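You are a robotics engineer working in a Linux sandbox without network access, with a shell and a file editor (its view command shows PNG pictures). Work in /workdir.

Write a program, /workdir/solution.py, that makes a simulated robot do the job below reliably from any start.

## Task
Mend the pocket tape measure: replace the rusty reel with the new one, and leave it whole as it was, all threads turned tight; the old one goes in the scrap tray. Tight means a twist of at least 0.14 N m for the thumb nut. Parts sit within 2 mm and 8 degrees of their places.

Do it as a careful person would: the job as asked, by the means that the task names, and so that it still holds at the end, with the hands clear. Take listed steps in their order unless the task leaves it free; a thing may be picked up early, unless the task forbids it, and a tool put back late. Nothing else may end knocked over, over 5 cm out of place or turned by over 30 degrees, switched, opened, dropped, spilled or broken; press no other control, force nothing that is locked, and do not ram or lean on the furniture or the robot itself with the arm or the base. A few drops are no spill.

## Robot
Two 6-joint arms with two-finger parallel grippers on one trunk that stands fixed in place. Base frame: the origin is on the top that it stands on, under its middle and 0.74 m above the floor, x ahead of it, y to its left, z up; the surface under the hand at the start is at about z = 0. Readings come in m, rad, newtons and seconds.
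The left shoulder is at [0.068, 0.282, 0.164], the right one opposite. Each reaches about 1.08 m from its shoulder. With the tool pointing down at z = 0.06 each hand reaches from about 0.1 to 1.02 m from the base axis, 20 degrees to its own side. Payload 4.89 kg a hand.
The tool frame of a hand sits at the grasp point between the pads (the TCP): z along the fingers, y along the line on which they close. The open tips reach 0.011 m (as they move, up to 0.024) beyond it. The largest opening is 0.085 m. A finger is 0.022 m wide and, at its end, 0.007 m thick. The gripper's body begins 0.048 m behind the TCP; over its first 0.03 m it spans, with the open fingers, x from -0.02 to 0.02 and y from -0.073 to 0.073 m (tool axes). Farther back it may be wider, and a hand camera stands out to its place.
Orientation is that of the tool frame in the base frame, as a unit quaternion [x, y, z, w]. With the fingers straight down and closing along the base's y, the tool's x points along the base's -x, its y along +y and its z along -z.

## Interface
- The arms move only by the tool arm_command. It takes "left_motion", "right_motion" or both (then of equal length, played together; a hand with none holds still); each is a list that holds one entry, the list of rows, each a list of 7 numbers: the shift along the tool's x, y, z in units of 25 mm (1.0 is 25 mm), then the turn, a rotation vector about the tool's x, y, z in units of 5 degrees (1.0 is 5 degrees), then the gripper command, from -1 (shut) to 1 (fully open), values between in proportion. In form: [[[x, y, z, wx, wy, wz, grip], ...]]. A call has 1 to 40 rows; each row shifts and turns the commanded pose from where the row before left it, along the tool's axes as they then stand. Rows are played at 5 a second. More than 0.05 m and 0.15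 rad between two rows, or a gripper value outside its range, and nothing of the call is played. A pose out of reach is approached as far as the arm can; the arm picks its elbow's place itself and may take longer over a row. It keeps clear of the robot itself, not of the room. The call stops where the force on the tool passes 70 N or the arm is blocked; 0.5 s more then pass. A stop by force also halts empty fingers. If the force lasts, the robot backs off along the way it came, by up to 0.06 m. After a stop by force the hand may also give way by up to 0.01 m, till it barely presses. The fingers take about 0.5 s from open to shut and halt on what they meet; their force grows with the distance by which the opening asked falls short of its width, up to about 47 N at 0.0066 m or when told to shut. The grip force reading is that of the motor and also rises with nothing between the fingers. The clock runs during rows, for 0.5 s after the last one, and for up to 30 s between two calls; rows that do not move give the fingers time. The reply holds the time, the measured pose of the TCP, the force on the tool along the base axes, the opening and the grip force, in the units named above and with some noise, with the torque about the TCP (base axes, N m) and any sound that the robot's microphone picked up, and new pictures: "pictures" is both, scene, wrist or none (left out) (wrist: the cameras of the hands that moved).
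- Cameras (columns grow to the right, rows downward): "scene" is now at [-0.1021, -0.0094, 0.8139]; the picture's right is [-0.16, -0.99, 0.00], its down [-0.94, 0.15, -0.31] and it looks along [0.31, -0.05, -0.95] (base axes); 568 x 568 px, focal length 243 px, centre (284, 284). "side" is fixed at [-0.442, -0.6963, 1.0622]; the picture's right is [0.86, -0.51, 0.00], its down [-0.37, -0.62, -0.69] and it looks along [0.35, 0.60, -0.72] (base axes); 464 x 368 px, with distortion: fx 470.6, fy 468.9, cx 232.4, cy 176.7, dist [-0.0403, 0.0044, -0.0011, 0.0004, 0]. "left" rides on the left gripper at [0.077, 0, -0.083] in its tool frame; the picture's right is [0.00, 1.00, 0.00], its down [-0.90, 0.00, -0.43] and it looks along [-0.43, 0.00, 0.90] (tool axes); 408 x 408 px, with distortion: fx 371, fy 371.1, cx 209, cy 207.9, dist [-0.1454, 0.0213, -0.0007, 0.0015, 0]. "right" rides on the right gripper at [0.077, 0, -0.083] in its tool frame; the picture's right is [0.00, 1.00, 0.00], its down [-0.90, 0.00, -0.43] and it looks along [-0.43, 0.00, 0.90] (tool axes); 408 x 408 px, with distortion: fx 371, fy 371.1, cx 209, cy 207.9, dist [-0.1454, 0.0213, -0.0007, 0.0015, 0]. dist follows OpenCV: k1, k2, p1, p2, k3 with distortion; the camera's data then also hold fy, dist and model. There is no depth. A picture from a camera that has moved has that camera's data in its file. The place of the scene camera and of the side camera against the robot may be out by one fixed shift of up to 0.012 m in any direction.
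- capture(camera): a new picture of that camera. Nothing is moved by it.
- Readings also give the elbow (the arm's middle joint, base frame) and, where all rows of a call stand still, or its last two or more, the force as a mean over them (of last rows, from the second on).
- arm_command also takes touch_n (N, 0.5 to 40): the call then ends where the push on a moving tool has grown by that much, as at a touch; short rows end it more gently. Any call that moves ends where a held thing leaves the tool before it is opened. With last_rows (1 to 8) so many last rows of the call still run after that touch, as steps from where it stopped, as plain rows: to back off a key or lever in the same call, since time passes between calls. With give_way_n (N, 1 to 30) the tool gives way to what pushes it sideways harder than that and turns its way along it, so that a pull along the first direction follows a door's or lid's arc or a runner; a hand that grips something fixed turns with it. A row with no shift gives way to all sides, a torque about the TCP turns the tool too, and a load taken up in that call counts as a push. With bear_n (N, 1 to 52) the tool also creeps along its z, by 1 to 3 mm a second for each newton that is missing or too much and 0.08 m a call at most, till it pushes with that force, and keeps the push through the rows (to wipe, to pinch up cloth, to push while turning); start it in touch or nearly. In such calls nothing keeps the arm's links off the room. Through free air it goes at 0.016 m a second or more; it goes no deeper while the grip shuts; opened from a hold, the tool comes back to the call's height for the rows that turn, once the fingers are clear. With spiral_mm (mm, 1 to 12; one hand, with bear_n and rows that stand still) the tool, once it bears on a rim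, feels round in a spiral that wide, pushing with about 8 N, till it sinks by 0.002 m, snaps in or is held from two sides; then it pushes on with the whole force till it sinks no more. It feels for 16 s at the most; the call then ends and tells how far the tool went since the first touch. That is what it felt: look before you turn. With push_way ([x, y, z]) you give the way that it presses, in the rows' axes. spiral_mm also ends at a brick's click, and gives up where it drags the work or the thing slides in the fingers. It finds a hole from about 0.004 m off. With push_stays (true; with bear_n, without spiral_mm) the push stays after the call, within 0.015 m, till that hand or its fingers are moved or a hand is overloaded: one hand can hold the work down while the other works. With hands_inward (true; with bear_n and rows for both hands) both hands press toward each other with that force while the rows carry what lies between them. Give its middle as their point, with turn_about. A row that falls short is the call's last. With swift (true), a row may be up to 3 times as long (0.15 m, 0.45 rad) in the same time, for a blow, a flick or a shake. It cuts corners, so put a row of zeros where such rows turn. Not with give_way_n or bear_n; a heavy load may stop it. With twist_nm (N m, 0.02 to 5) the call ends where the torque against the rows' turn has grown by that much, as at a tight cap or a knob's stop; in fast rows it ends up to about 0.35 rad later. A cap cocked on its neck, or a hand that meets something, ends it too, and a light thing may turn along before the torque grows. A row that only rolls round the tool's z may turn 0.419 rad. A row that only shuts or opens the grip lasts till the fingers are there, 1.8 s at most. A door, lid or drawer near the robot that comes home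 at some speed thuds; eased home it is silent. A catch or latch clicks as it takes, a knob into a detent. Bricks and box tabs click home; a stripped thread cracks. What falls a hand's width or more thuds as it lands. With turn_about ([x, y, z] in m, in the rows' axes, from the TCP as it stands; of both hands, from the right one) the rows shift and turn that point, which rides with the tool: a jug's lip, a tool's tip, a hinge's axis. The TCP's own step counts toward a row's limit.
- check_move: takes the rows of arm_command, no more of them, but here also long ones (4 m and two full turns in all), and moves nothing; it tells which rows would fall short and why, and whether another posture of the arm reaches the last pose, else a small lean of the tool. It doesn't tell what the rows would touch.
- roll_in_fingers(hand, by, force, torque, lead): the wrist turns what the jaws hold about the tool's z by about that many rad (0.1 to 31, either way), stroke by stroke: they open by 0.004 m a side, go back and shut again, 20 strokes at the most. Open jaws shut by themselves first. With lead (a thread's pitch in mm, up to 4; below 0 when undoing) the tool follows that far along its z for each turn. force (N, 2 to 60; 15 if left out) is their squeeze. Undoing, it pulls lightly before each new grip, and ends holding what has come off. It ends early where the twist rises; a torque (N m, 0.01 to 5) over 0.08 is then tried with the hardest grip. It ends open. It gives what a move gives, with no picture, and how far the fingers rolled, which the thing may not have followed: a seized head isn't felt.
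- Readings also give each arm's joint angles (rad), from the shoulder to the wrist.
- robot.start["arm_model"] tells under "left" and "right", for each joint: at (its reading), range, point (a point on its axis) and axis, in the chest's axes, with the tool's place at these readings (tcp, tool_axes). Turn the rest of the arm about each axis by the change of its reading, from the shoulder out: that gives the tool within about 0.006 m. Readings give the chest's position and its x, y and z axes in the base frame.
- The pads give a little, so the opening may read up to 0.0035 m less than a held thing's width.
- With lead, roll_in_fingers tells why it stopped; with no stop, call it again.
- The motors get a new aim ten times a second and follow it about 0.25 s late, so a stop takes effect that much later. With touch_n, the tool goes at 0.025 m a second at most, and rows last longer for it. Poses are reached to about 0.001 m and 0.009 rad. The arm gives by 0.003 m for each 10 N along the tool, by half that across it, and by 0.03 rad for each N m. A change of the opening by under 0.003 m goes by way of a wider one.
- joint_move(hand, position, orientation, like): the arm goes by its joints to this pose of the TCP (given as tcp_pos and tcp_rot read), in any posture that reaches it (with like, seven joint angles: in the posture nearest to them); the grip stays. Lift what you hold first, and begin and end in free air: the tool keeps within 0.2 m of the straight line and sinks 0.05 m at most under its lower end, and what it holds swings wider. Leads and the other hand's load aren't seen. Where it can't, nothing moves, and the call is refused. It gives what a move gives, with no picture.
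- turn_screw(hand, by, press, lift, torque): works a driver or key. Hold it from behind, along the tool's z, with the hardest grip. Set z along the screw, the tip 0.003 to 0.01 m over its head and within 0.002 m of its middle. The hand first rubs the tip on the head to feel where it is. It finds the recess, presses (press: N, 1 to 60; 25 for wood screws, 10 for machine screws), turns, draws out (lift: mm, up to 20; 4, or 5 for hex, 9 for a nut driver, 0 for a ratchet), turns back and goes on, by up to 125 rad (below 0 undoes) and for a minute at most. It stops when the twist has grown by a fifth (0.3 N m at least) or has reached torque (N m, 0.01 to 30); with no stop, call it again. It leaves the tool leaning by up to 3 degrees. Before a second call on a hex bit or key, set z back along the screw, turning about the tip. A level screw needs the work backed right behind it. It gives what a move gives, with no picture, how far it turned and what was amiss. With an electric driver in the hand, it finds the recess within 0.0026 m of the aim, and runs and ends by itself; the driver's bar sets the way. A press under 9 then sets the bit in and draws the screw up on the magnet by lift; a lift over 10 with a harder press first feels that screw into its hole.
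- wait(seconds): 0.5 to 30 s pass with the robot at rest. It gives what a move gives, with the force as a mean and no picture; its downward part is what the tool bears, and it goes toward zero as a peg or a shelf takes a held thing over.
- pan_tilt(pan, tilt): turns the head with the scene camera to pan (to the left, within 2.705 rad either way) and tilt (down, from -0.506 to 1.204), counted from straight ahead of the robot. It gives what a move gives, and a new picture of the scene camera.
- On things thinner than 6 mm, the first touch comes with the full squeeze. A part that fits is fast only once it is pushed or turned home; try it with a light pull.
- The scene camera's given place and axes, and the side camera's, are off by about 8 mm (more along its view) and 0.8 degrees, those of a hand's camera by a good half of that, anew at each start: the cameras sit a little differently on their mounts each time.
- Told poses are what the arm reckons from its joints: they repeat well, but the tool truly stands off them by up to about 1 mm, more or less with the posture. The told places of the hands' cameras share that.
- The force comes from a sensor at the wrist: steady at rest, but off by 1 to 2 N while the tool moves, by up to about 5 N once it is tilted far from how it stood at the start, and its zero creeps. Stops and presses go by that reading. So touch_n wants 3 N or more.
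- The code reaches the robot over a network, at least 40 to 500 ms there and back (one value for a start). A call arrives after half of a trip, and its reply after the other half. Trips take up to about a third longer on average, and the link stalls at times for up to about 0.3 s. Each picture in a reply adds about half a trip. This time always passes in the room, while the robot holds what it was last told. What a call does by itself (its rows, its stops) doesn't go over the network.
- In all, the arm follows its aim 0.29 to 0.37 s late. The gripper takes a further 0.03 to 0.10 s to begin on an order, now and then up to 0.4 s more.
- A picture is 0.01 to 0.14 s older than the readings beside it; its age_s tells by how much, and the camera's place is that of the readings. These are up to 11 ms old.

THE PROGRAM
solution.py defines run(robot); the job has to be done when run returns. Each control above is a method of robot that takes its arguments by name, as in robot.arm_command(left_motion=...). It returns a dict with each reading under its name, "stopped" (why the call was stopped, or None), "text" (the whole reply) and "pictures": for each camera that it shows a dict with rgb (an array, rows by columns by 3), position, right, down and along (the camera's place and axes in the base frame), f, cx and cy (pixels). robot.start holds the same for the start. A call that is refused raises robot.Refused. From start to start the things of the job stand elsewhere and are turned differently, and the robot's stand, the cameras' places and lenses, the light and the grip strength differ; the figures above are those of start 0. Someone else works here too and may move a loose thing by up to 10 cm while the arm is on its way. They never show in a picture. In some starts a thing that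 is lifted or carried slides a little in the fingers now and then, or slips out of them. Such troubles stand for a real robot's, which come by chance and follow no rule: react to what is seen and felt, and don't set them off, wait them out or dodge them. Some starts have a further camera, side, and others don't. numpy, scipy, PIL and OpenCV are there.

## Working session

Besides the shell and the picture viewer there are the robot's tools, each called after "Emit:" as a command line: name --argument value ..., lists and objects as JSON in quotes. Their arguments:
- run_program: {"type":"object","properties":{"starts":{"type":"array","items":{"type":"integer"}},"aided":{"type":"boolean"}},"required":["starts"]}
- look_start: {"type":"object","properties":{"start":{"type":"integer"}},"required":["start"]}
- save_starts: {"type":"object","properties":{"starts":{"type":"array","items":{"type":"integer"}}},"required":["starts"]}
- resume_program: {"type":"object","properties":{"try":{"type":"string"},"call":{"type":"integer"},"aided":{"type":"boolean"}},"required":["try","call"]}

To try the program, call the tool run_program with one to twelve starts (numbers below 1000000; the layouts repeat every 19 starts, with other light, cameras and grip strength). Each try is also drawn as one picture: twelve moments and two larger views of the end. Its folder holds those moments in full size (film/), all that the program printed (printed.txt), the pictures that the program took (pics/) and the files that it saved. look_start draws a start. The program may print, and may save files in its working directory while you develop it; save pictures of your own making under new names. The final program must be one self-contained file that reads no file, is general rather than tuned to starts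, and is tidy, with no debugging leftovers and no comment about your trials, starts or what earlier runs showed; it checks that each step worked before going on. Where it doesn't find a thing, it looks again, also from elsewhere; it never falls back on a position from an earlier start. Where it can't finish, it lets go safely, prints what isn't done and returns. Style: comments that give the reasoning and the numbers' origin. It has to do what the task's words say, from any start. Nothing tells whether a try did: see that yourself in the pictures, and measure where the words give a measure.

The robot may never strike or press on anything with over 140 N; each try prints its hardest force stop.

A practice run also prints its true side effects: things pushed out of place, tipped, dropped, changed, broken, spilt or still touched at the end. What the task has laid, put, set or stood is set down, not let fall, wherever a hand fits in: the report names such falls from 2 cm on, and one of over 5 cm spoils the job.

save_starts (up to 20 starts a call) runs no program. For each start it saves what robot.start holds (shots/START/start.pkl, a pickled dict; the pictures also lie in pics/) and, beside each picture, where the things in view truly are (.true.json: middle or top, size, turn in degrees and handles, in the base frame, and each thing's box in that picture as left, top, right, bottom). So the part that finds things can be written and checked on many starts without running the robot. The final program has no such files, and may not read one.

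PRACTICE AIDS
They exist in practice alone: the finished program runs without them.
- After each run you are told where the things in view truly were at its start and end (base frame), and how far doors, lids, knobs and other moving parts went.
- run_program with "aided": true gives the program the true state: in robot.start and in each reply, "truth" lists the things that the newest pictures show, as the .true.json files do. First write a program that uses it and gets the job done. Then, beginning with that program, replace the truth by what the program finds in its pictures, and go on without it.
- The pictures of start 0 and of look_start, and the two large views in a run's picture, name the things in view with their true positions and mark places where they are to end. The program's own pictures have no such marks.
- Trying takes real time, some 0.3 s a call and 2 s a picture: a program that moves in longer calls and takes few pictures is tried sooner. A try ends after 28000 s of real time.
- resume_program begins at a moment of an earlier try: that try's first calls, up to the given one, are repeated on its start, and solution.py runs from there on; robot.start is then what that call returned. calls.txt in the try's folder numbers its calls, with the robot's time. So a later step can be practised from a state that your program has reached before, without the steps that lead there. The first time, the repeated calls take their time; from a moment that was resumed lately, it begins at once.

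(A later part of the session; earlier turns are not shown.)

```bash
cd /workdir; wc -l src/*.py; ls runs | tail -30; cat src/a_head.py; cat src/b_arm.py
```

```text
   40 src/a_head.py
  352 src/b_arm.py
  365 src/c_vision.py
  759 src/d_job.py
 1516 total
009_start9
010_start0
010_start11
010_start16
010_start3
010_start7
010_start8
011_start11
012_start9
013_start4
013_start9
014_start0
014_start11
014_start4
014_start9
015_start4
016_start11
017_start9
018_start1
018_start10
018_start13
018_start16
018_start17
018_start18
018_start2
018_start3
018_start5
018_start6
018_start7
018_start8
"""Replace the rusty reel of a pocket tape measure."""
from dataclasses import dataclass

import cv2
import numpy as np
from scipy.ndimage import map_coordinates
from scipy.optimize import least_squares
from scipy.spatial.transform import Rotation

UP = np.array([0.0, 0.0, 1.0])
rad = np.radians


class Trouble(Exception):
    """A step did not work. The caller may try it again or give up."""


def wrap(angle):
    return (angle + np.pi) % (2 * np.pi) - np.pi


def unit(angle):
    return np.stack([np.cos(angle), np.sin(angle), np.zeros_like(angle)], -1)


def spin(angle):
    return Rotation.from_rotvec(angle * UP).as_matrix()


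def tool_axes(yaw, lean=0.0):
    """Fingers down with the camera's side (tool x) toward yaw; lean tips the hand to that side."""
    flat, lean = unit(np.asarray(yaw, float)), np.asarray(lean, float)[..., None]
    x, y = flat * np.cos(lean) - UP * np.sin(lean), np.cross(flat, UP)
    return np.stack([x, y, np.cross(x, y)], -1)


def pose(xy, z, yaw, lean=0.0):
    return np.array([xy[0], xy[1], z, yaw, lean], float)


# --------------------------------------------------------------------------------------
# Arms. A state is (x, y, z, yaw, lean) of a TCP; yaw is not wrapped, so that it also tells
# on which side of its range the last joint stands.
# --------------------------------------------------------------------------------------

# Link lengths and offsets, read from robot.start["arm_model"].
SHOULDER_Z, UPPER_ARM, FOREARM = 0.164, 0.425, 0.392
UPPER_OFFSET, WRIST_OFFSET, WRIST_1, WRIST_2, WRIST_TO_TCP = 0.138, 0.134, 0.127, 0.1, 0.242
PAN_LIMIT, ROLL_LIMIT, ELBOW_LIMITS = 2.32, 2.92, (0.3, 2.8)     # a little inside the joints' ranges
NEAREST_WRIST = 0.22                            # nearer to its base the first joint has to race
FULL_OPENING = 0.085
GIVE = 0.0003                                   # m for each N along the tool

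# The camera mast as capsules (end, end, radius with a margin), measured in the scene pictures:
# the leaning pole, the round foot and the two long edges of the plate between them.
MAST = [((0, 0, 0.11), (-0.12, 0, 0.8), 0.026), ((0, 0, 0), (0, 0, 0.02), 0.056),
        ((0.058, 0.013, 0.1), (-0.1, 0.013, 0.1), 0.014),
        ((0.058, -0.013, 0.1), (-0.1, -0.013, 0.1), 0.014)]
# check_move refuses poses that bring links closer than about these distances.
OWN_MARGIN, OTHER_MARGIN = 0.031, 0.023
# The leaflet leans back from its foot: half its width, half its depth and its height.
LEAFLET = np.array([0.21, 0.0965, 0.265])
LEAFLET_MARGIN = 0.02
TRAVEL_Z = 0.34                                 # fingertips pass over the leaflet
HOVER_Z = 0.075                                 # fingertips pass over everything else


def tip_reach(width):
    """How far the fingertips stand out beyond the TCP: they advance on an arc as they shut."""
    return 0.0247 - 0.0137 * (width / FULL_OPENING) ** 2.4


def segment_distance(points, a, b):
    along = b - a
    t = ((points - a) * along).sum(-1) / ((along * along).sum(-1) + 1e-12)
    return np.linalg.norm(points - a - np.clip(t, 0, 1)[..., None] * along, axis=-1)


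def leaflet_distance(points, pose):
    """Distance from the wedge that the leaflet fills. Its y axis points away from its face."""
    x, y, z = np.moveaxis((points - [pose[0], pose[1], 0]) @ spin(pose[2]), -1, 0)
    half_width, half_depth, height = LEAFLET
    slope = np.arctan2(height, 2 * half_depth - 0.01)
    face = z * np.cos(slope) - (y + half_depth) * np.sin(slope)
    return np.max([face, abs(x) - half_width, y - half_depth, z - height], 0)


class Hand:
    """One arm: where it is, what it may touch, and how it gets somewhere."""

    def __init__(self, robot, name, readings):
        self.robot, self.name, self.readings = robot, name, readings
        self.side = 1 if name == "left" else -1
        self.base = np.array(robot.start["arm_model"][name]["point"][0][:2])
        self.other = None
        self.fixtures = list(MAST)
        self.leaflet = None
        self.camera_fix = np.zeros(6)   # how the camera truly sits on its mount
        self.calibrated = False
        self.load = 0.0                 # radius of what is carried
        self.opening = self.width       # the opening last asked for
        self.aim, self.aim_axes = self.position, self.axes

    # ---- readings
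    def reading(self, key):
        return np.array(self.readings[f"{self.name}_{key}"], float)

    @property
    def position(self):
        return self.reading("tcp_pos")

    @property
    def axes(self):
        return Rotation.from_quat(self.reading("tcp_rot")).as_matrix()

    @property
    def width(self):
        return float(self.reading("width"))

    @property
    def push(self):
        return self.reading("wrist_force")[2]

    def unwrapped_yaw(self, axes):
        joints = self.reading("joint angles")
        near = np.pi + self.side * (joints[6] - joints[0])
        return near + wrap(np.arctan2(axes[1, 0], axes[0, 0]) - near)

    @property
    def state(self):
        """The commanded state."""
        return np.r_[self.aim, self.unwrapped_yaw(self.aim_axes), -np.arcsin(self.aim_axes[2, 0])]

    def at_height(self, z):
        return pose(self.aim, z, *self.state[3:])

    # ---- geometry
    def pan(self, wrist_xy):
        reach = np.asarray(wrist_xy)[..., :2] - self.base
        sideways = np.arcsin(np.minimum(WRIST_OFFSET / np.linalg.norm(reach, axis=-1), 1))
        return np.arctan2(reach[..., 1], reach[..., 0]) + self.side * sideways

    def yaws(self, xy, step=rad(5)):
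        """All yaws that the last joint allows above xy."""
        return self.pan(xy) + np.pi + np.arange(-ROLL_LIMIT + 0.03, ROLL_LIMIT, step)

    def links(self, states, width):
        """The arm as capsules (end, end, radius) in the elbow-up posture, and its room within joint limits."""
        tcp, axes = states[:, :3], tool_axes(states[:, 3], states[:, 4])
        wrist3 = tcp - WRIST_TO_TCP * axes[..., 2]
        pan = self.pan(wrist3)
        out = unit(pan)
        inward = self.side * np.cross(out, UP)
        fifth_axis = self.side * np.cross(inward, axes[..., 2])
        wrist2 = wrist3 - WRIST_2 * fifth_axis / np.linalg.norm(fifth_axis, axis=1)[:, None]
        wrist1 = wrist2 - WRIST_1 * inward
        shoulder = np.r_[self.base, SHOULDER_Z] + 0 * tcp
        ahead, above = ((wrist1 - shoulder) * out).sum(1), wrist1[:, 2] - SHOULDER_Z
        cosine = (ahead ** 2 + above ** 2 - UPPER_ARM ** 2 - FOREARM ** 2) / (2 * UPPER_ARM * FOREARM)
        bend = np.arccos(np.clip(cosine, -1, 1))
        lift = np.arctan2(ahead, above) - np.arctan2(FOREARM * np.sin(bend), UPPER_ARM + FOREARM * np.cos(bend))
        elbow = shoulder + UPPER_ARM * (np.sin(lift)[:, None] * out + np.cos(lift)[:, None] * UP)

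        def tool(*point):
            return tcp + axes @ np.array(point)

        pad, knuckle = width / 2 + 0.005, 0.037 + width / 7
        capsules = [
            (shoulder - SHOULDER_Z * UP, shoulder - 0.12 * UP, 0.076),
            (shoulder - 0.1 * UP, shoulder + 0.02 * UP, 0.06),
            (shoulder + 0.04 * inward, shoulder + 0.158 * inward, 0.06),
            (shoulder + UPPER_OFFSET * inward, elbow + UPPER_OFFSET * inward, 0.052),
            (elbow + 0.02 * inward, elbow + 0.15 * inward, 0.057),
            (elbow, wrist1, 0.04),
            (wrist1 - 0.02 * inward, wrist2, 0.042),
            (1.2 * wrist2 - 0.2 * wrist3, wrist3, 0.042),
            (tool(0, 0, -0.262), tool(0, 0, -0.115), 0.04),
            (tool(0, -0.03, -0.095), tool(0, 0.03, -0.095), 0.028),
            (tool(0, -knuckle, -0.064), tool(0, knuckle, -0.064), 0.022),
            (tool(0.04, 0, -0.12), tool(0.082, 0, -0.095), 0.022),
            (tool(0, pad, 0.01), tool(0, knuckle, -0.055), 0.013),
            (tool(0, -pad, 0.01), tool(0, -knuckle, -0.055), 0.013)]
        if self.load:
            capsules.append((tool(0, 0, 0.024), tool(0, 0, 0.024), self.load))
        # Joint limits count as 0.2 m for each radian.
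        angles = [PAN_LIMIT - abs(pan), ROLL_LIMIT - abs(states[:, 3] - np.pi - pan),
                  bend - ELBOW_LIMITS[0], ELBOW_LIMITS[1] - bend]
        radius = np.linalg.norm(wrist3[:, :2] - self.base, axis=1)
        return capsules, np.minimum(0.2 * np.min(angles, 0), radius - NEAREST_WRIST)

    def clearance(self, states, width=None, other_state=None):
        """Room to spare (m, margins deducted) at each state; below zero it must not be used."""
        states = np.atleast_2d(states)
        capsules, joint_room = self.links(states, self.width if width is None else width)
        centres, radii = [], []
        for a, b, r in capsules[2:]:
            count = int(np.linalg.norm(b[0] - a[0]) / max(0.9 * r, 0.015)) + 2
            centres.append(a[:, None] + np.linspace(0, 1, count)[:, None] * (b - a)[:, None])
            radii.append(np.full(count, r))
        first_wrist = sum(map(len, radii[:4]))
        centres, radii = np.concatenate(centres, 1), np.concatenate(radii)

        other, _ = self.other.links((self.other.state if other_state is None else other_state)[None], FULL_OPENING)
        obstacles = self.fixtures + [(a[0], b[0], r + OTHER_MARGIN) for a, b, r in other]
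        room = [(segment_distance(centres, np.array(a), np.array(b)) - radii - r).min(1) for a, b, r in obstacles]
        for a, b, r in capsules[:4]:
            gap = segment_distance(centres[:, first_wrist:], a[:, None], b[:, None]) - radii[first_wrist:]
            room.append(gap.min(1) - r - OWN_MARGIN)
        if self.leaflet is not None:
            room.append((leaflet_distance(centres, self.leaflet) - radii).min(1) - LEAFLET_MARGIN)
        # Toward the other arm the robot's own check takes the gripper's body for a wide ball.
        body = states[:, :3] - 0.1 * tool_axes(states[:, 3], states[:, 4])[..., 2]
        room += [segment_distance(body, a[0], b[0]) - r - 0.064 - OTHER_MARGIN for a, b, r in other[:5]]
        return np.min(room + [joint_room], 0)

    def column_clearance(self, states, width):
        """For each state, the least clearance on the way down to it, with the other arm parked."""
        states = np.atleast_2d(states)
        columns = np.concatenate([states + [0, 0, above, 0, 0] for above in (0, 0.022, 0.045)])
        return self.clearance(columns, width, self.other.park_state()).reshape(3, -1).min(0)

    # ---- planning
    def plan(self, goal, floor):
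        """Waypoints to goal that keep clear and stay above floor (two random trees, then shortcuts)."""
        start, scale = self.state, np.array([1, 1, 1, 0.1, 0.25])
        width = max(self.width, self.opening)
        # An end that is a little too close to something must still be left or reached.
        need = min(0, *self.clearance([start, goal], width)) - 0.001

        def free(a, b):
            count = int(np.linalg.norm((b - a) * scale) / 0.012) + 2
            return self.clearance(np.linspace(a, b, count), width).min() >= need

        if free(start, goal):
            return [goal]
        random = np.random.default_rng(0)
        trees = [[[start]], [[goal]]]           # each node is kept as its path from the root
        for turn in range(1500):
            spread = 0.05 + turn / 1000
            low, high = np.minimum(start, goal), np.maximum(start, goal)
            sample = random.uniform(low - spread / scale, high + spread / scale)
            # The room is only known to be empty over the table, short of the wall.
            sample[0] = np.clip(sample[0], min(low[0], -0.1), max(high[0], 0.42))
            sample[1] = np.clip(sample[1], -0.95, 0.95)
            sample[2] = np.clip(sample[2], floor, max(high[2], floor + turn / 1000))
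            sample[4] = np.clip(sample[4], low[4], high[4])
            joined = []
            for tree in trees:
                path = min(tree, key=lambda p: np.linalg.norm((p[-1] - sample) * scale))
                if self.clearance(sample, width)[0] >= need and free(path[-1], sample):
                    tree.append(path + [sample])
                    joined.append(path)
            if len(joined) == 2:
                path = joined[0] + [sample] + joined[1][::-1]
                short, at = [], 0
                while at < len(path) - 1:
                    at = next(k for k in range(len(path) - 1, at, -1) if k == at + 1 or free(path[at], path[k]))
                    short.append(path[at])
                return short
        raise Trouble(f"no clear way for the {self.name} hand")

    # ---- moving
    def row(self, shift=(0, 0, 0), turn=(0, 0, 0)):
        """One row for a shift in the base frame and a turn about the tool's axes; the aim follows it."""
        row = np.r_[self.aim_axes.T @ np.array(shift, float) / 0.025, np.degrees(turn) / 5,
                    np.clip(2 * self.opening / FULL_OPENING - 1, -1, 1)]
        self.aim = self.aim + shift
        self.aim_axes = self.aim_axes @ Rotation.from_rotvec(turn).as_matrix()
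        return row.tolist()

    def line(self, goal, step=0.045):
        """Rows straight to a state, within the limits of 0.05 m and 0.15 rad a row."""
        change = np.asarray(goal, float) - self.state
        count = int(max(np.linalg.norm(change[:3]) / step, np.linalg.norm(change[3:]) / 0.135)) + 1
        rows = []
        for state in np.linspace(self.state, goal, count + 1)[1:]:
            turn = Rotation.from_matrix(self.aim_axes.T @ tool_axes(*state[3:])).as_rotvec()
            rows.append(self.row(state[:3] - self.aim, turn))
        return rows

    def roll(self, angle, step=0.41):
        """Rows that turn the upright hand about the vertical (counter-clockwise from above)."""
        count = int(abs(angle) / step) + 1
        return [self.row(turn=(0, 0, -angle / count)) for _ in range(count)]

    def wiggle(self, radius):
        """Rows that spiral out to radius and back in, swinging 1 degree for each mm out of step with that."""
        count = np.arange(37.0)
        swell = radius * np.sin(np.pi * count / count[-1])
        shifts, turns = swell[:, None] * unit(count), rad(1000 * swell) * np.sin(0.62 * count)
        return [self.row(shift, (0, 0, turn)) for shift, turn in zip(np.diff(shifts, axis=0), np.diff(turns))]

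    def still(self, count=1):
        return [self.row() for _ in range(count)]

    def run(self, rows, **options):
        """Play rows, 40 to a call, and keep the aim true. Returns why it stopped, or None."""
        stopped = None
        try:
            for first in range(0, len(rows), 40):
                reply = self.robot.arm_command(**{self.name + "_motion": [rows[first:first + 40]]}, **options)
                self.readings.update(reply)
                stopped = reply["stopped"]
                if stopped:
                    break
        except self.robot.Refused as refusal:
            stopped = f"refused: {refusal}"
        if stopped and ("touch_n" not in options or "measured one" in stopped):
            self.aim, self.aim_axes = self.position, self.axes
        elif stopped or "bear_n" in options:
            self.aim = np.r_[self.aim[:2], self.position[2] - GIVE * max(self.push, 0)]
        return stopped

    def trust_readings(self, part):
        """In free air the true aim is near the measured pose; this keeps small errors from adding up."""
        self.aim = self.aim + part * (self.position - self.aim)
        turn = Rotation.from_matrix(self.aim_axes.T @ self.axes).as_rotvec()
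        self.aim_axes = self.aim_axes @ Rotation.from_rotvec(part * turn).as_matrix()

    def travel(self, goal, floor=HOVER_Z):
        """Go to a state by a clear way that stays above floor, rising to it first."""
        floor = min(floor, goal[2])
        for _ in range(3):
            rows = self.line(self.at_height(floor), 0.02) if self.state[2] < floor - 0.002 else []
            for waypoint in self.plan(goal, floor):
                rows += self.line(waypoint, 0.025 if self.load else 0.045)
            stopped = self.run(rows + self.still())
            arrived = not stopped and np.linalg.norm(self.position - goal[:3]) < 0.004
            self.trust_readings(0.5 if arrived else 1)
            if self.load and not self.holding:
                raise Trouble(f"the {self.name} hand lost its load")
            if arrived:
                return
        raise Trouble(f"the {self.name} hand did not arrive ({stopped})")

    def rise(self, z, step=0.02):
        if self.state[2] < z:
            self.run(self.line(self.at_height(z), step))

    def feel_down(self, slow_from, lowest, force=3.0):
        """Sink until something is touched, and say whether it was.

        A stop takes 0.3 s, so from slow_from on the hand creeps, which keeps the push under 10 N.
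        """
        for z, step, limit in ((slow_from, 0.005, force + 2), (lowest, 0.0012, force)):
            if self.state[2] > z + 0.0005 and self.run(self.line(self.at_height(z), step) + self.still(), touch_n=limit):
                return True
        return self.push > force

    def unload(self):
        """Take back what the arm has given, so that it does not spring down as the fingers open."""
        if self.push > 2:
            self.run(self.line(self.at_height(self.position[2]), 0.004))

    def fingers(self, opening):
        """A lone row for the grip lasts until the fingers are there."""
        self.opening = opening
        self.run(self.still())

    @property
    def holding(self):
        return self.opening == 0 and self.width > 0.002

    def park_state(self):
        """Swung out and back with the upper arm upright, which frees all the table between the arms."""
        pan = self.side * rad(130)
        xy = self.base + (0.43 * unit(pan) + WRIST_OFFSET * self.side * np.cross(unit(pan), UP))[:2]
        return pose(xy, 0.5, pan + np.pi)

    def to_gate(self):
        """To the state over the work from which the arm swings out, high above anything on the table."""
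        xy = (0.28, self.side * 0.18)
        self.travel(pose(xy, TRAVEL_Z + 0.02, self.pan(xy) + np.pi),
                    TRAVEL_Z if self.state[2] > TRAVEL_Z - 0.01 else HOVER_Z)

    def park(self):
        if self.state[2] < TRAVEL_Z - 0.01:
            self.to_gate()
        self.travel(self.park_state(), TRAVEL_Z)


def make_hands(robot):
    readings = dict(robot.start)
    left, right = Hand(robot, "left", readings), Hand(robot, "right", readings)
    left.other, right.other = right, left
    for name, picture in robot.start["pictures"].items():
        if name not in ("left", "right"):
            for hand in (left, right):
                hand.fixtures.append((picture["position"], picture["position"], 0.07))
    return left, right
```

```bash
cd /workdir; cat src/d_job.py
```

```text
# --------------------------------------------------------------------------------------
# Handling the parts.
# --------------------------------------------------------------------------------------

@dataclass
class Grip:
    """How a part is held from above."""
    height: float       # of the TCP over the part's foot
    width: float        # what the opening then reads
    opening: float      # to pass over it
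    turns: np.ndarray   # tool yaws against the part's that suit, the best first
    radius: float       # of the part with all that stands out


ANY_TURN = rad(np.arange(0.0, 360, 15))
# The fingertips stay 4 mm over the nut's foot.
NUT_GRIP = Grip(0.0285, 0.0192, 0.034, ANY_TURN, 0.012)
# Pairs of facets face each other at these yaws.
COVER_GRIP = Grip(0.024, 0.0575, 0.074, rad([-50, -30, 130, 150, -10, 170]), 0.043)
# The fingertips stay over the case's lip, and these yaws keep them off the tail.
REEL_GRIP = Grip(0.0338, 0.0445, 0.062, rad([-50, -35, -65, -20, -80, 130, 145, 115, 160, 100]), 0.048)
BY_NUT = Grip(NUT_SEAT + NUT_GRIP.height, 0.0192, 0.034, ANY_TURN, 0.048)
BY_POST = Grip(0.052, 0.005, 0.025, ANY_TURN, 0.048)

LOOK_OPENING = 0.074        # the fingers are out of the camera's way
CAMERA_OUT, CAMERA_UP = 0.077, 0.083
CARRY = 0.04                # a carried part's foot: just over the post, so a slip is a short fall
STAND_BACK = 0.05           # from this far behind its goal the camera sees past what is carried
# Where the right hand surveys from, as (x, y, yaw); the left hand mirrors it.
SURVEY = [(0.2, -0.2, -90), (0.22, 0.08, -90), (0.22, 0.2, 0), (0.22, -0.12, 0)]


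class Part:
    def __init__(self, name, looks, grip=None):
        self.name, self.looks, self.grip = name, looks, grip
        self.look = looks[0]
        self.place = None       # where it was last seen or put
        self.apart = False      # it lies by itself, not on the case
        self.blocked = []       # tool yaws at which the fingers did not get down to it


def distance(a, b):
    return float(np.linalg.norm(np.subtract(a[:2], b[:2])))


def longest_run(yaws, clear):
    runs = [run for run in np.split(np.arange(len(yaws)), np.flatnonzero(np.diff(clear.astype(int))) + 1)
            if clear[run[0]]]
    return yaws[max(runs, key=len)] if runs else yaws[:0]


def stand_back(state):
    return pose(state[:3] - STAND_BACK * unit(state[3]), state[2] + CARRY, *state[3:])


class Bench:
    """The table with its loose things, and one hand at a time that looks at them and moves them."""

    def __init__(self, robot):
        self.hands = make_hands(robot)
        self.hand = self.hands[1]
        self.case = Part("tape measure", [CLOSED_CASE], BY_NUT)
        self.nut = Part("thumb nut", [NUT], NUT_GRIP)
        self.cover = Part("cover", [COVER], COVER_GRIP)
        self.rusty = Part("rusty reel", [RUSTY_REEL], REEL_GRIP)
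        self.new = Part("new reel", [NEW_REEL], REEL_GRIP)
        self.tray = Part("scrap tray", [SCRAP_TRAY])
        self.case.apart = self.new.apart = True
        self.table = ground((0.15, 0), 0.4, 0.005)
        self.bare = None        # where the table was seen bare
        self.view = None        # the last close view
        self.held, self.held_at = None, None

    def use(self, hand):
        if hand is not self.hand:
            self.hand.park()
            self.hand = hand
            hand.to_gate()

    def others(self, part):
        return [other for other in (self.case, self.nut, self.cover, self.rusty, self.new)
                if other is not part and other.apart and other.place is not None]

    # ---- looking
    def hide_leaflet(self, view):
        leaflet = self.hand.leaflet
        if leaflet is not None and view.tcp[2] > 0.15:
            corners = leaflet_corners(leaflet)
            origin, axes = view.frame()
            if ((corners - origin) @ axes[:, 2]).min() > 0.01:
                view.hide(corners)
        return view

    def survey(self):
        """Views of all the table from high up; they also tell where the leaflet stands and what is bare."""
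        hand, views = self.hand, []
        hand.opening = FULL_OPENING
        if hand.state[2] < TRAVEL_Z - 0.01:
            hand.to_gate()
        for x, y, yaw in SURVEY:
            xy = (x, -hand.side * y)
            yaws = hand.yaws(xy, rad(1))
            hand.travel(pose(xy, TRAVEL_Z, yaws[abs(wrap(yaws + hand.side * rad(yaw))).argmin()]), TRAVEL_Z)
            views.append(View(hand))
        if hand.leaflet is None:
            hand.leaflet = hand.other.leaflet = find_leaflet(views)
        views = [self.hide_leaflet(view) for view in views]
        self.bare = np.max([view.sample("bare", self.table) for view in views], 0)
        return views

    def viewpoints(self, xy, lowest):
        """The lowest states from which the camera has a free view of xy, all at one height and slant."""
        hand = self.hand
        for z in [z for z in (HOVER_Z, 0.11, 0.15, 0.21, 0.27, TRAVEL_Z) if z >= lowest]:
            best = []
            for slant in rad([28, 15, 38]):
                ahead = CAMERA_OUT - (z + CAMERA_UP - 0.015) * np.tan(slant)
                states = np.array([pose(xy[:2] - ahead * unit(yaw)[:2], z, yaw) for yaw in hand.yaws(xy, rad(10))])
                eyes = states[:, :3] + CAMERA_OUT * unit(states[:, 3]) + CAMERA_UP * UP
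                sight = np.linspace(eyes, np.tile([*xy[:2], 0.015], (len(eyes), 1)), 16)[:12]
                free = np.min([segment_distance(sight, np.array(a), np.array(b)).min(0) - r for a, b, r in MAST], 0)
                states = states[(hand.clearance(states, LOOK_OPENING) > 0.004) & (free > 0.012)]
                best = states if len(states) > len(best) + 6 or not len(best) else best
            if len(best) >= 4:
                return best
        raise Trouble(f"the {hand.name} hand has no view of {np.round(xy[:2], 2)}")

    def look(self, xy, lowest=HOVER_Z, turn=0.0):
        """A view of xy, from about the present yaw or from one that differs by turn."""
        hand, states = self.hand, self.viewpoints(xy, lowest)
        hand.opening = LOOK_OPENING
        hand.travel(states[abs(abs(states[:, 3] - hand.state[3]) - turn).argmin()])
        return self.hide_leaflet(View(hand))

    def rough(self, views, part, centre, half, wrong=()):
        """(score, look, place) for each way in which the part may show, the likeliest first."""
        taken = [other.place for other in self.others(part)] + list(wrong) if part.grip else []
        found = [(look, *detect(views, look, 0.0, centre, half, taken)) for look in part.looks]
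        return sorted(((score, look, place) for look, place, score in found if score > 0.2), key=lambda f: -f[0])

    def calibrate(self, view, part, look, place):
        """Walk the camera round a part, high and low, until it is known how the camera sits."""
        hand, views = self.hand, [view]
        states = self.viewpoints(place, HOVER_Z)
        states = states[np.linspace(0.1 * len(states), 0.9 * len(states) - 1, 4).astype(int)]
        for state in states if abs(states[0, 3] - hand.state[3]) < abs(states[-1, 3] - hand.state[3]) else states[::-1]:
            hand.travel(state)
            views.append(View(hand))
        views.append(self.look(place, states[0, 2] + 0.06, rad(60)))
        found = [detect([view], look, place[Z], place, 0.03) for view in views]
        if np.median([score for _, score in found]) > 0.3:
            calibrate(views, look, np.median([place for place, _ in found], 0))

    def close_look(self, part, turn):
        """Measure the part near where it is thought to be, following it if it lies off to a side."""
        for _ in range(4):
            view = self.view = self.look(part.place, turn=turn)
            found = self.rough([view], part, part.place, 0.14)
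            if not found:
                return False
            for _, _, place in found:
                place[Z] = 0.0 if part is self.case else floor_under([view], place)
            if not self.hand.calibrated and distance(found[0][2], part.place) < 0.03:
                self.calibrate(view, part, *found[0][1:])
                if not self.hand.calibrated:
                    return False
                turn = 0.0
                continue
            fits = [(*measure([view], look, detect([view], look, place[Z], place, 0.02)[0]), look, score)
                    for score, look, place in found]
            place, agree, look, score = max(fits, key=lambda f: f[1] + 0.3 * f[3])
            if agree < 0.4:
                place = found[0][2]
            moved = distance(place, part.place)
            if agree < 0.4 and moved < 0.025:
                return False
            part.place, turn = place, 0.0
            if moved < 0.025:
                part.look = look
                return True
        return False

    def locate(self, part):
        """Find a part exactly. Where it is not where it was, search ever wider, with both hands."""
        last, wrong = part.place, []
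        for search in ("close", "close", "near", "near", "survey", "again", "other hand", "again"):
            if search == "other hand":
                self.use(self.hand.other)
                wrong = []
            if search == "near" and last is not None:
                found = self.rough([self.look(last, 0.21, rad(100))], part, last, 0.19, wrong)
            elif search in ("survey", "other hand", "again"):
                views = views if search == "again" else self.survey()
                found = self.rough(views, part, (0.12, 0), 0.42, wrong)
            else:
                found = [(1, None, last)] if last is not None else []
            if found:
                part.place = found[0][2]
                if self.close_look(part, rad(70) if wrong else 0.0):
                    return
                wrong.append(found[0][2] if search != "close" else np.full(2, np.inf))
        part.place = last
        raise Trouble(f"the {part.name} was not found")

    def locate_tray(self):
        """The tray is too large for a close view, and a few mm are of no matter."""
        for search in ("near", "near", "survey", "other hand"):
            if search == "other hand":
                self.use(self.hand.other)
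            if search == "near" and self.tray.place is not None:
                found = self.rough([self.look(self.tray.place, 0.21)], self.tray, self.tray.place, 0.19)
            else:
                found = self.rough(self.survey(), self.tray, (0.12, 0), 0.42)
            if found:
                settled = self.tray.place is not None and distance(found[0][2], self.tray.place) < 0.03
                self.tray.place = found[0][2]
                if settled or search != "near":
                    return
        raise Trouble("the scrap tray was not found")

    # ---- choosing
    def room(self, hand, xy):
        """The share of all yaws at which the hand can work at xy and look at it past a load."""
        states = np.array([pose(xy, COVER_GRIP.height, yaw) for yaw in hand.yaws(xy, rad(20))])
        behind = hand.clearance([stand_back(state) for state in states], 0.06, hand.other.park_state())
        return float(((hand.column_clearance(states, LOOK_OPENING) > 0.002) & (behind > 0.002)).mean())

    def free_spot(self, part, near, hands):
        """A bare spot, clear of the other parts, that is close to near and roomy for all these hands."""
        radius = max(part.grip.radius + 0.008, 0.03)
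        free = cv2.filter2D(self.bare, -1, ring_kernel(0, radius, 0.005), borderType=cv2.BORDER_CONSTANT) > 0.95
        spots = self.table[::3, ::3][free[::3, ::3]]
        for other in self.others(part) + [self.tray] * (self.tray.place is not None):
            apart = radius + (other.grip.radius + 0.015 if other.grip else 0.09)
            spots = spots[np.linalg.norm(spots[:, :2] - other.place[:2], axis=1) > apart]
        best = (-np.inf, None)
        for spot in sorted(spots, key=lambda spot: distance(spot, near)):
            cost = 2 * distance(spot, near)
            if 0.85 - cost <= best[0]:
                break
            room = min(self.room(hand, spot) for hand in hands)
            if room > 0.2 and min(room, 0.85) - cost > best[0]:
                best = (min(room, 0.85) - cost, spot)
        if best[1] is None:
            raise Trouble(f"no free spot for the {part.name}")
        return best[1]

    def grip_states(self, hand, grip, place, turns, lean):
        """The states that hold a part at place, and the clearance of each."""
        middle = hand.pan(place) + np.pi
        yaws = middle + wrap(turns - middle)
        reach = tip_reach(grip.width)
        # A leaning hand keeps its fingertips where they were, and a little higher for their lower corner.
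        tip = place[:3] + (grip.height - reach + 0.005 * abs(np.sin(lean))) * UP
        tcps = tip - reach * tool_axes(yaws, np.full_like(yaws, lean))[..., 2]
        states = np.c_[tcps, yaws, np.full_like(yaws, lean)]
        return states, hand.column_clearance(states, grip.opening)

    def way(self, hand, part, goal, lean=0.0):
        """The best pair of states to take a part and to put it at goal (x, y, z and perhaps yaw), or None."""
        grip, free_yaw = part.grip, len(goal) == 3
        takes, take_room = self.grip_states(hand, grip, part.place, part.place[YAW] + grip.turns, lean)
        puts, put_room = self.grip_states(hand, grip, goal, ANY_TURN if free_yaw else goal[YAW] + grip.turns, lean)
        if part is not self.case:
            behind = [stand_back(state) for state in puts]
            put_room = np.minimum(put_room, hand.clearance(behind, grip.width, hand.other.park_state()))
        take_room -= 0.003 * len(part.blocked)
        for yaw in part.blocked:
            take_room[abs(wrap(takes[:, 3] - yaw)) < 0.2] = -1
        room = np.minimum(take_room[:, None], put_room)
        if not free_yaw:
            room[~np.eye(len(room), dtype=bool)] = -1
        rank = 0 if grip.turns is ANY_TURN else np.arange(len(takes))[:, None]
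        turning = abs(takes[:, 3:4] - puts[:, 3]) + abs(takes[:, 3:4] - hand.state[3])
        merit = np.where(room > 0, np.minimum(room, 0.015) - 0.001 * rank - 0.0004 * turning, -np.inf)
        take, put = np.unravel_index(merit.argmax(), merit.shape)
        return (takes[take], puts[put]) if room[take, put] > 0 else None

    # ---- taking and putting
    def held_place(self, tcp=None, yaw=None):
        """Where the held part is, by the measured pose or for a given one."""
        tcp = self.hand.position if tcp is None else tcp
        yaw = self.hand.unwrapped_yaw(self.hand.axes) if yaw is None else yaw
        return np.r_[tcp + spin(yaw) @ self.held_at[:3], yaw + self.held_at[YAW], 0, 0]

    def note_held(self, place):
        yaw = self.hand.unwrapped_yaw(self.hand.axes)
        self.held_at = np.r_[spin(-yaw) @ (place[:3] - self.hand.position), wrap(place[YAW] - yaw)]

    def take(self, part, state):
        """Close the fingers on a part, and see how it sits in them while its height is still known."""
< truncated lines 292-418 >
...of the fingertips on the cover under the hard press
        self.twist = 0.0            # what the nut took at last
        self.nut_on = True
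        self.scrapped = self.renewed = self.jammed = self.shut = self.shifted = self.finished = False

    def begin(self):
        for hand in self.hands:
            hand.rise(TRAVEL_Z + 0.02, 0.045)
        self.hand.other.park()
        views = self.survey()
        for part in (self.new, self.case, self.tray):
            found = self.rough(views, part, (0.12, 0), 0.42)
            part.place = found[0][2] if found else None

    def inspect(self, part=None):
        """See where the case is and what is on it; a part named is on it and gets its place from it."""
        self.locate(self.case)
        self.nut_on = self.case.look is CLOSED_CASE and nut_shows(self.view, self.case.place)
        self.case.grip = BY_NUT if self.nut_on else BY_POST
        self.renewed |= self.case.look is NEW_IN_CASE
        if self.home is None:
            self.home = self.case.place.copy()
        if part:
            part.place = self.seat(part)

    def seat(self, part):
        foot = {self.nut: LOOSE_NUT, self.cover: CASE_RIM}.get(part, CASE_FLOOR)
        return self.case.place + [0, 0, foot, 0, 0, 0]

    def step(self):
        """Look at the case, and do what its state calls for next."""
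        if self.bare is None:
            self.begin()
        if self.case.place is not None and not self.hand.calibrated:
            self.use(self.roomier_hand())
        self.inspect()
        look = self.case.look
        if self.shut:
            self.put_back()
        elif self.room(self.roomier_hand(), self.case.place) < 0.55:
            self.shifted = True
            self.move_aside(self.case, self.case.place, refresh=lambda _: self.inspect())
        elif self.nut_on and self.room(self.hand, self.case.place) < 0.55:
            self.use(self.hand.other)
        elif self.nut_on:
            self.screw_home() if self.renewed and not self.jammed else self.unscrew()
        elif look is CLOSED_CASE:
            self.fit_part(self.nut) if self.renewed and not self.jammed else self.take_cover_off()
        elif look is NEW_IN_CASE:
            self.jammed = False
            self.fit_part(self.cover)
        elif look is RUSTY_IN_CASE or not self.scrapped:
            self.scrap()
        else:
            self.fit_part(self.new)

    def roomier_hand(self):
        return max((self.hand, self.hand.other),
                   key=lambda hand: min(self.room(hand, self.case.place), 0.7) + 0.05 * (hand is self.hand))

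    # ---- the nut
    def sweep(self):
        """The lowest and highest yaw between which the hand can turn on the nut."""
        yaws = self.hand.yaws(self.case.place)
        states = [pose(self.case.place, BY_NUT.height - 0.005, yaw) for yaw in yaws]
        yaws = longest_run(yaws, self.hand.column_clearance(states, BY_NUT.opening) > 0.002)
        if len(yaws) < 20:
            raise Trouble("no room to turn the nut")
        return yaws[0], yaws[-1]

    def grip_nut(self, yaw):
        hand = self.hand
        state = pose(self.case.place, BY_NUT.height + 0.0005, yaw)
        hand.opening = BY_NUT.opening
        if hand.state[2] > state[2] + 0.008 or distance(hand.state, state) > 0.004:
            hand.travel(pose(state, HOVER_Z, yaw))
            if hand.run(hand.line(state, 0.004) + hand.still(), touch_n=5):
                raise Trouble("the fingers did not get down to the nut")
        else:
            hand.run(hand.line(pose(state, state[2], hand.state[3])) + hand.roll(yaw - hand.state[3]) + hand.still())
        hand.fingers(0)
        if abs(hand.width - BY_NUT.width) > 0.003:
            raise Trouble("the grip on the nut failed")

    def turn_nut(self, angle, press):
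        """Turn while pressing; the still rows before it give the press time to build up."""
        hand = self.hand
        stopped = hand.run(hand.still(1 + int(np.sqrt(press))) + hand.roll(angle), bear_n=press)
        if stopped:
            raise Trouble(f"turning the nut was stopped ({stopped})")
        self.turns_out += angle / (2 * np.pi)

    def turn_hard(self, angle):
        """Tighten in five steps under the hard press. Returns the torque once it has built up.

        bear_n stops at 52 N, so the rest of the press comes from aiming deeper.
        """
        hand, torques = self.hand, []
        self.turn_nut(0, 50)
        for _ in range(5):
            deeper = hand.row(GIVE * np.clip(hand.push - HARD_PRESS, -8, 8) * UP)
            if hand.run([deeper] + hand.roll(-angle / 5, 0.12)):
                raise Trouble("tightening was stopped")
            torques.append(hand.reading("moment")[2])
        return float(np.median(torques[2:]))

    def release_nut(self):
        self.hand.unload()
        self.hand.fingers(BY_NUT.opening)

    def stroke_angle(self):
        """Strokes that are no multiple of a half turn centre the nut from ever other sides."""
        low, high = self.sweep()
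        return low, high, max(angle for angle in rad([90, 135, 225, 270, 315]) if angle <= high - low)

    def touch_nut(self):
        """The height at which shut fingers touch the top of the nut."""
        hand = self.hand
        hand.opening = 0
        hand.travel(pose(self.case.place, HOVER_Z, np.clip(hand.state[3], *self.sweep())))
        seated = NUT_SEAT + NUT_HEIGHT + tip_reach(0)
        touched = hand.feel_down(seated + 0.008, seated - 0.004)
        height = hand.position[2]
        hand.rise(HOVER_Z)
        if not touched:
            raise Trouble("the nut was not felt")
        return height

    def unscrew(self):
        hand, nut = self.hand, self.nut
        if self.nut_top is None:
            self.nut_top = self.touch_nut()
        low, high, angle = self.stroke_angle()
        while self.turns_out < THREAD_TURNS + 0.6:
            self.grip_nut(low)
            self.turn_nut(angle, LOOSEN_PRESS if self.turns_out < 0.5 else RUN_PRESS)
            self.release_nut()
        nut.place = self.seat(nut)
        self.take(nut, pose(nut.place, LOOSE_NUT + NUT_GRIP.height, hand.state[3]))
        # A short lift shows whether the case still hangs on the nut.
        hand.rise(hand.state[2] + 0.006, 0.003)
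        view = View(hand)
        heights = [measure([view], CLOSED_CASE, self.case.place * [1, 1, 0, 1, 1, 1] + [0, 0, z, 0, 0, 0])[1]
                   for z in (0, 0.006)]
        if heights[1] > heights[0]:
            hand.feel_down(hand.state[2], hand.state[2] - 0.009)
            self.let_go()
            self.turns_out = 0.0
            raise Trouble("the nut was not off yet")
        self.case.looks = [CLOSED_CASE, RUSTY_IN_CASE, EMPTY_CASE, NEW_IN_CASE]
        self.lift()
        self.lay_aside(self.case.place)

    def follow_case(self):
        """See the case from between the strokes. Returns how far it has turned."""
        before = self.case.place
        place, agree = measure([View(self.hand)], CLOSED_CASE, before)
        if agree > 0.4:
            self.case.place = place
        return abs(wrap(self.case.place[YAW] - before[YAW]))

    def screw_home(self):
        """Run the nut down until the case turns along with it, check its height and tighten it.

        Under the hard press the nut slides in the pads until the fingertips stand on the cover. Their rub
        is measured while the nut still runs free; what more it takes to turn the case is the nut's twist.
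        """
        hand, seated = self.hand, False
        low, high, angle = self.stroke_angle()
        while not seated and self.turns_out > -3:
            self.grip_nut(high)
            if self.rub is None and self.turns_out < 4:
                self.rub = self.turn_hard(rad(45))
            else:
                self.turn_nut(-angle, RUN_PRESS)
            self.release_nut()
            if self.turns_out < 1.2:
                seated = self.follow_case() > rad(30) and self.turns_out < 0.1
        self.turns_out = 0.0
        if self.touch_nut() > self.nut_top + 0.0013:
            self.jammed = True
            raise Trouble("the nut does not go down")
        # The nut's way down takes the press off it, so each fresh grip brings it a little further.
        for grips in range(1, 5):
            self.grip_nut(high)
            self.twist = self.turn_hard(min(high - low, rad(150))) - self.rub
            self.release_nut()
            if grips >= 2 and self.twist > TIGHT:
                break
            self.follow_case()
        self.shut = True

    # ---- the other parts
    def take_cover_off(self):
        self.cover.place, self.cover.apart = self.seat(self.cover), False
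        self.move_aside(self.cover, self.case.place, refresh=self.inspect)

    def tray_goal(self):
        return np.r_[self.tray.place[:2], TRAY_FLOOR]

    def scrap(self):
        rusty = self.rusty
        rusty.apart = self.case.look is not RUSTY_IN_CASE
        if rusty.apart:
            self.locate(rusty)
            self.scrapped = share([self.view], "red", disc(rusty.place, 0.026, 0.036)) > 0.5
            if self.scrapped:
                return
        self.locate_tray()
        if rusty.apart:
            put = self.fetch(rusty, self.tray_goal())
        else:
            rusty.place = self.seat(rusty)
            if not self.way(self.hand, rusty, self.tray_goal()) and self.way(self.hand.other, rusty, self.tray_goal()):
                self.use(self.hand.other)
            self.inspect(rusty)
            way = self.way(self.hand, rusty, self.tray_goal())
            if not way:
                return self.move_aside(rusty, self.tray.place, self.hands, self.inspect)
            self.take(rusty, way[0])
            self.lift()
            put = way[1]
        # With its tail the reel's middle lies off its axis.
        goal = self.tray_goal() - spin(put[3] + self.held_at[YAW]) @ [0.007, -0.005, 0]
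        state = self.state_for(goal, put)
        view, _ = self.view_past_load(state)
        if share([view], "red", disc(self.tray.place, 0, 0.05, TRAY_FLOOR)) < 0.85:
            raise Trouble("the scrap tray is no longer there")
        self.set_down(state)
        rusty.apart = True
        self.locate(rusty)
        self.scrapped = share([self.view], "red", disc(rusty.place, 0.026, 0.036)) > 0.5

    def fit_part(self, part):
        """Bring a part over the post and lower it to its seat."""
        part.apart = True
        size = 3 if part is self.nut else 6
        put = self.fetch(part, self.seat(part)[:size])
        hand = self.hand
        view, firm = self.view_past_load(self.state_for(self.seat(part)[:size], put))
        if not firm:
            raise Trouble(f"the {part.name} slid in the fingers")
        place, agree = fit([view], self.case.look, self.case.place, (X, Y, YAW), (10, 6, 3, 2))
        if agree < 0.4 or distance(place, self.case.place) > 0.006:
            raise Trouble("the case is no longer there")
        self.case.place = place
        seat = self.seat(part)[:size]
        state = self.state_for(seat, put)
        self.carry(pose(state, stand_back(state)[2] - seat[Z], state[3]))
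        self.lower_to_seat(state, state[2] + POST_TOP + 0.002 - seat[Z])
        part.apart = False
        if part is self.nut:
            self.turns_out = THREAD_TURNS
        self.let_go()

    def lower_to_seat(self, state, over_post):
        """The cover has 0.3 mm of play on the lip, less than the arm has in its joints. A part that rests
        too high is wiggled under a press too light to drag the case, until it drops in."""
        hand, part = self.hand, self.held
        hand.run(hand.line(pose(state, over_post, state[3]), 0.004) + hand.still())
        touched = hand.feel_down(over_post, state[2] - 0.004)
        for radius in (0.0015, 0.002, 0.0025, 0):
            gap = hand.position[2] - state[2]
            if not hand.holding:
                raise Trouble(f"the {part.name} slipped out")
            if not touched or gap < -0.002:
                raise Trouble(f"the {part.name} did not meet its seat")
            if gap < 0.001:
                return
            if radius:
                hand.run(hand.still(2) + hand.wiggle(radius), bear_n=3)
        raise Trouble(f"the {part.name} stuck {1000 * gap:.0f} mm over its seat")

    def put_back(self):
        """Lay the tape measure as it lay: tightening has turned it, and it may have been moved for room."""
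        case = self.case
        goal = self.home if self.shifted else np.r_[case.place[:3], self.home[YAW], 0, 0]
        near = distance(goal, case.place) < 0.01
        miss = wrap(goal[YAW] - case.place[YAW])
        if near and abs(miss) < rad(8):
            self.finished = True
            return
        for part_of_turn in (1, 0.5, 0):
            goal = np.r_[goal[:3], case.place[YAW] + part_of_turn * miss, 0, 0]
            way = self.way(self.hand, case, goal)
            if way:
                above = 0.004 if near else CARRY
                self.take(case, way[0])
                self.lift(above)
                return self.set_down(self.state_for(goal, way[1]), above)
        if not self.way(self.hand.other, case, goal):
            self.finished = True
        self.use(self.hand.other)

    # ---- the whole
    def make_safe(self):
        """Put down what is held and get the hand clear of the table."""
        hand = self.hand
        hand.unload()
        if self.held and hand.holding:
            self.lift()
            if hand.holding:
                return self.lay_aside(self.case.place)
        if self.held:
            self.held.place, self.held.apart = self.held_place(), True
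        self.held, hand.load = None, 0.0
        if hand.opening == 0:
            hand.fingers(min(hand.width + 0.015, FULL_OPENING))
        hand.rise(HOVER_Z)

    def withdraw(self):
        try:
            self.make_safe()
        except Trouble:
            self.hand.feel_down(self.hand.state[2], tip_reach(0))
            self.let_go()
        try:
            self.hand.to_gate()
        except Trouble as trouble:
            print("Trouble:", trouble)

    def not_done(self):
        return [text for done, text in (
            (self.scrapped, "the rusty reel is not in the scrap tray"), (self.renewed, "the new reel is not in"),
            (self.shut, "the tape measure is not screwed shut"),
            (not self.shut or self.twist > 0.14, f"the nut took only {self.twist:.2f} N m")) if not done]


def run(robot):
    job, troubles = Job(robot), 0
    for _ in range(80):
        try:
            job.make_safe()
            job.step()
            troubles = 0
        except Trouble as trouble:
            print("Trouble:", trouble)
            troubles += 1
        if job.finished or troubles >= 8:
            break
    job.withdraw()
    print("Not done: " + "; ".join(job.not_done()) if job.not_done() else "The tape measure is mended.")
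```

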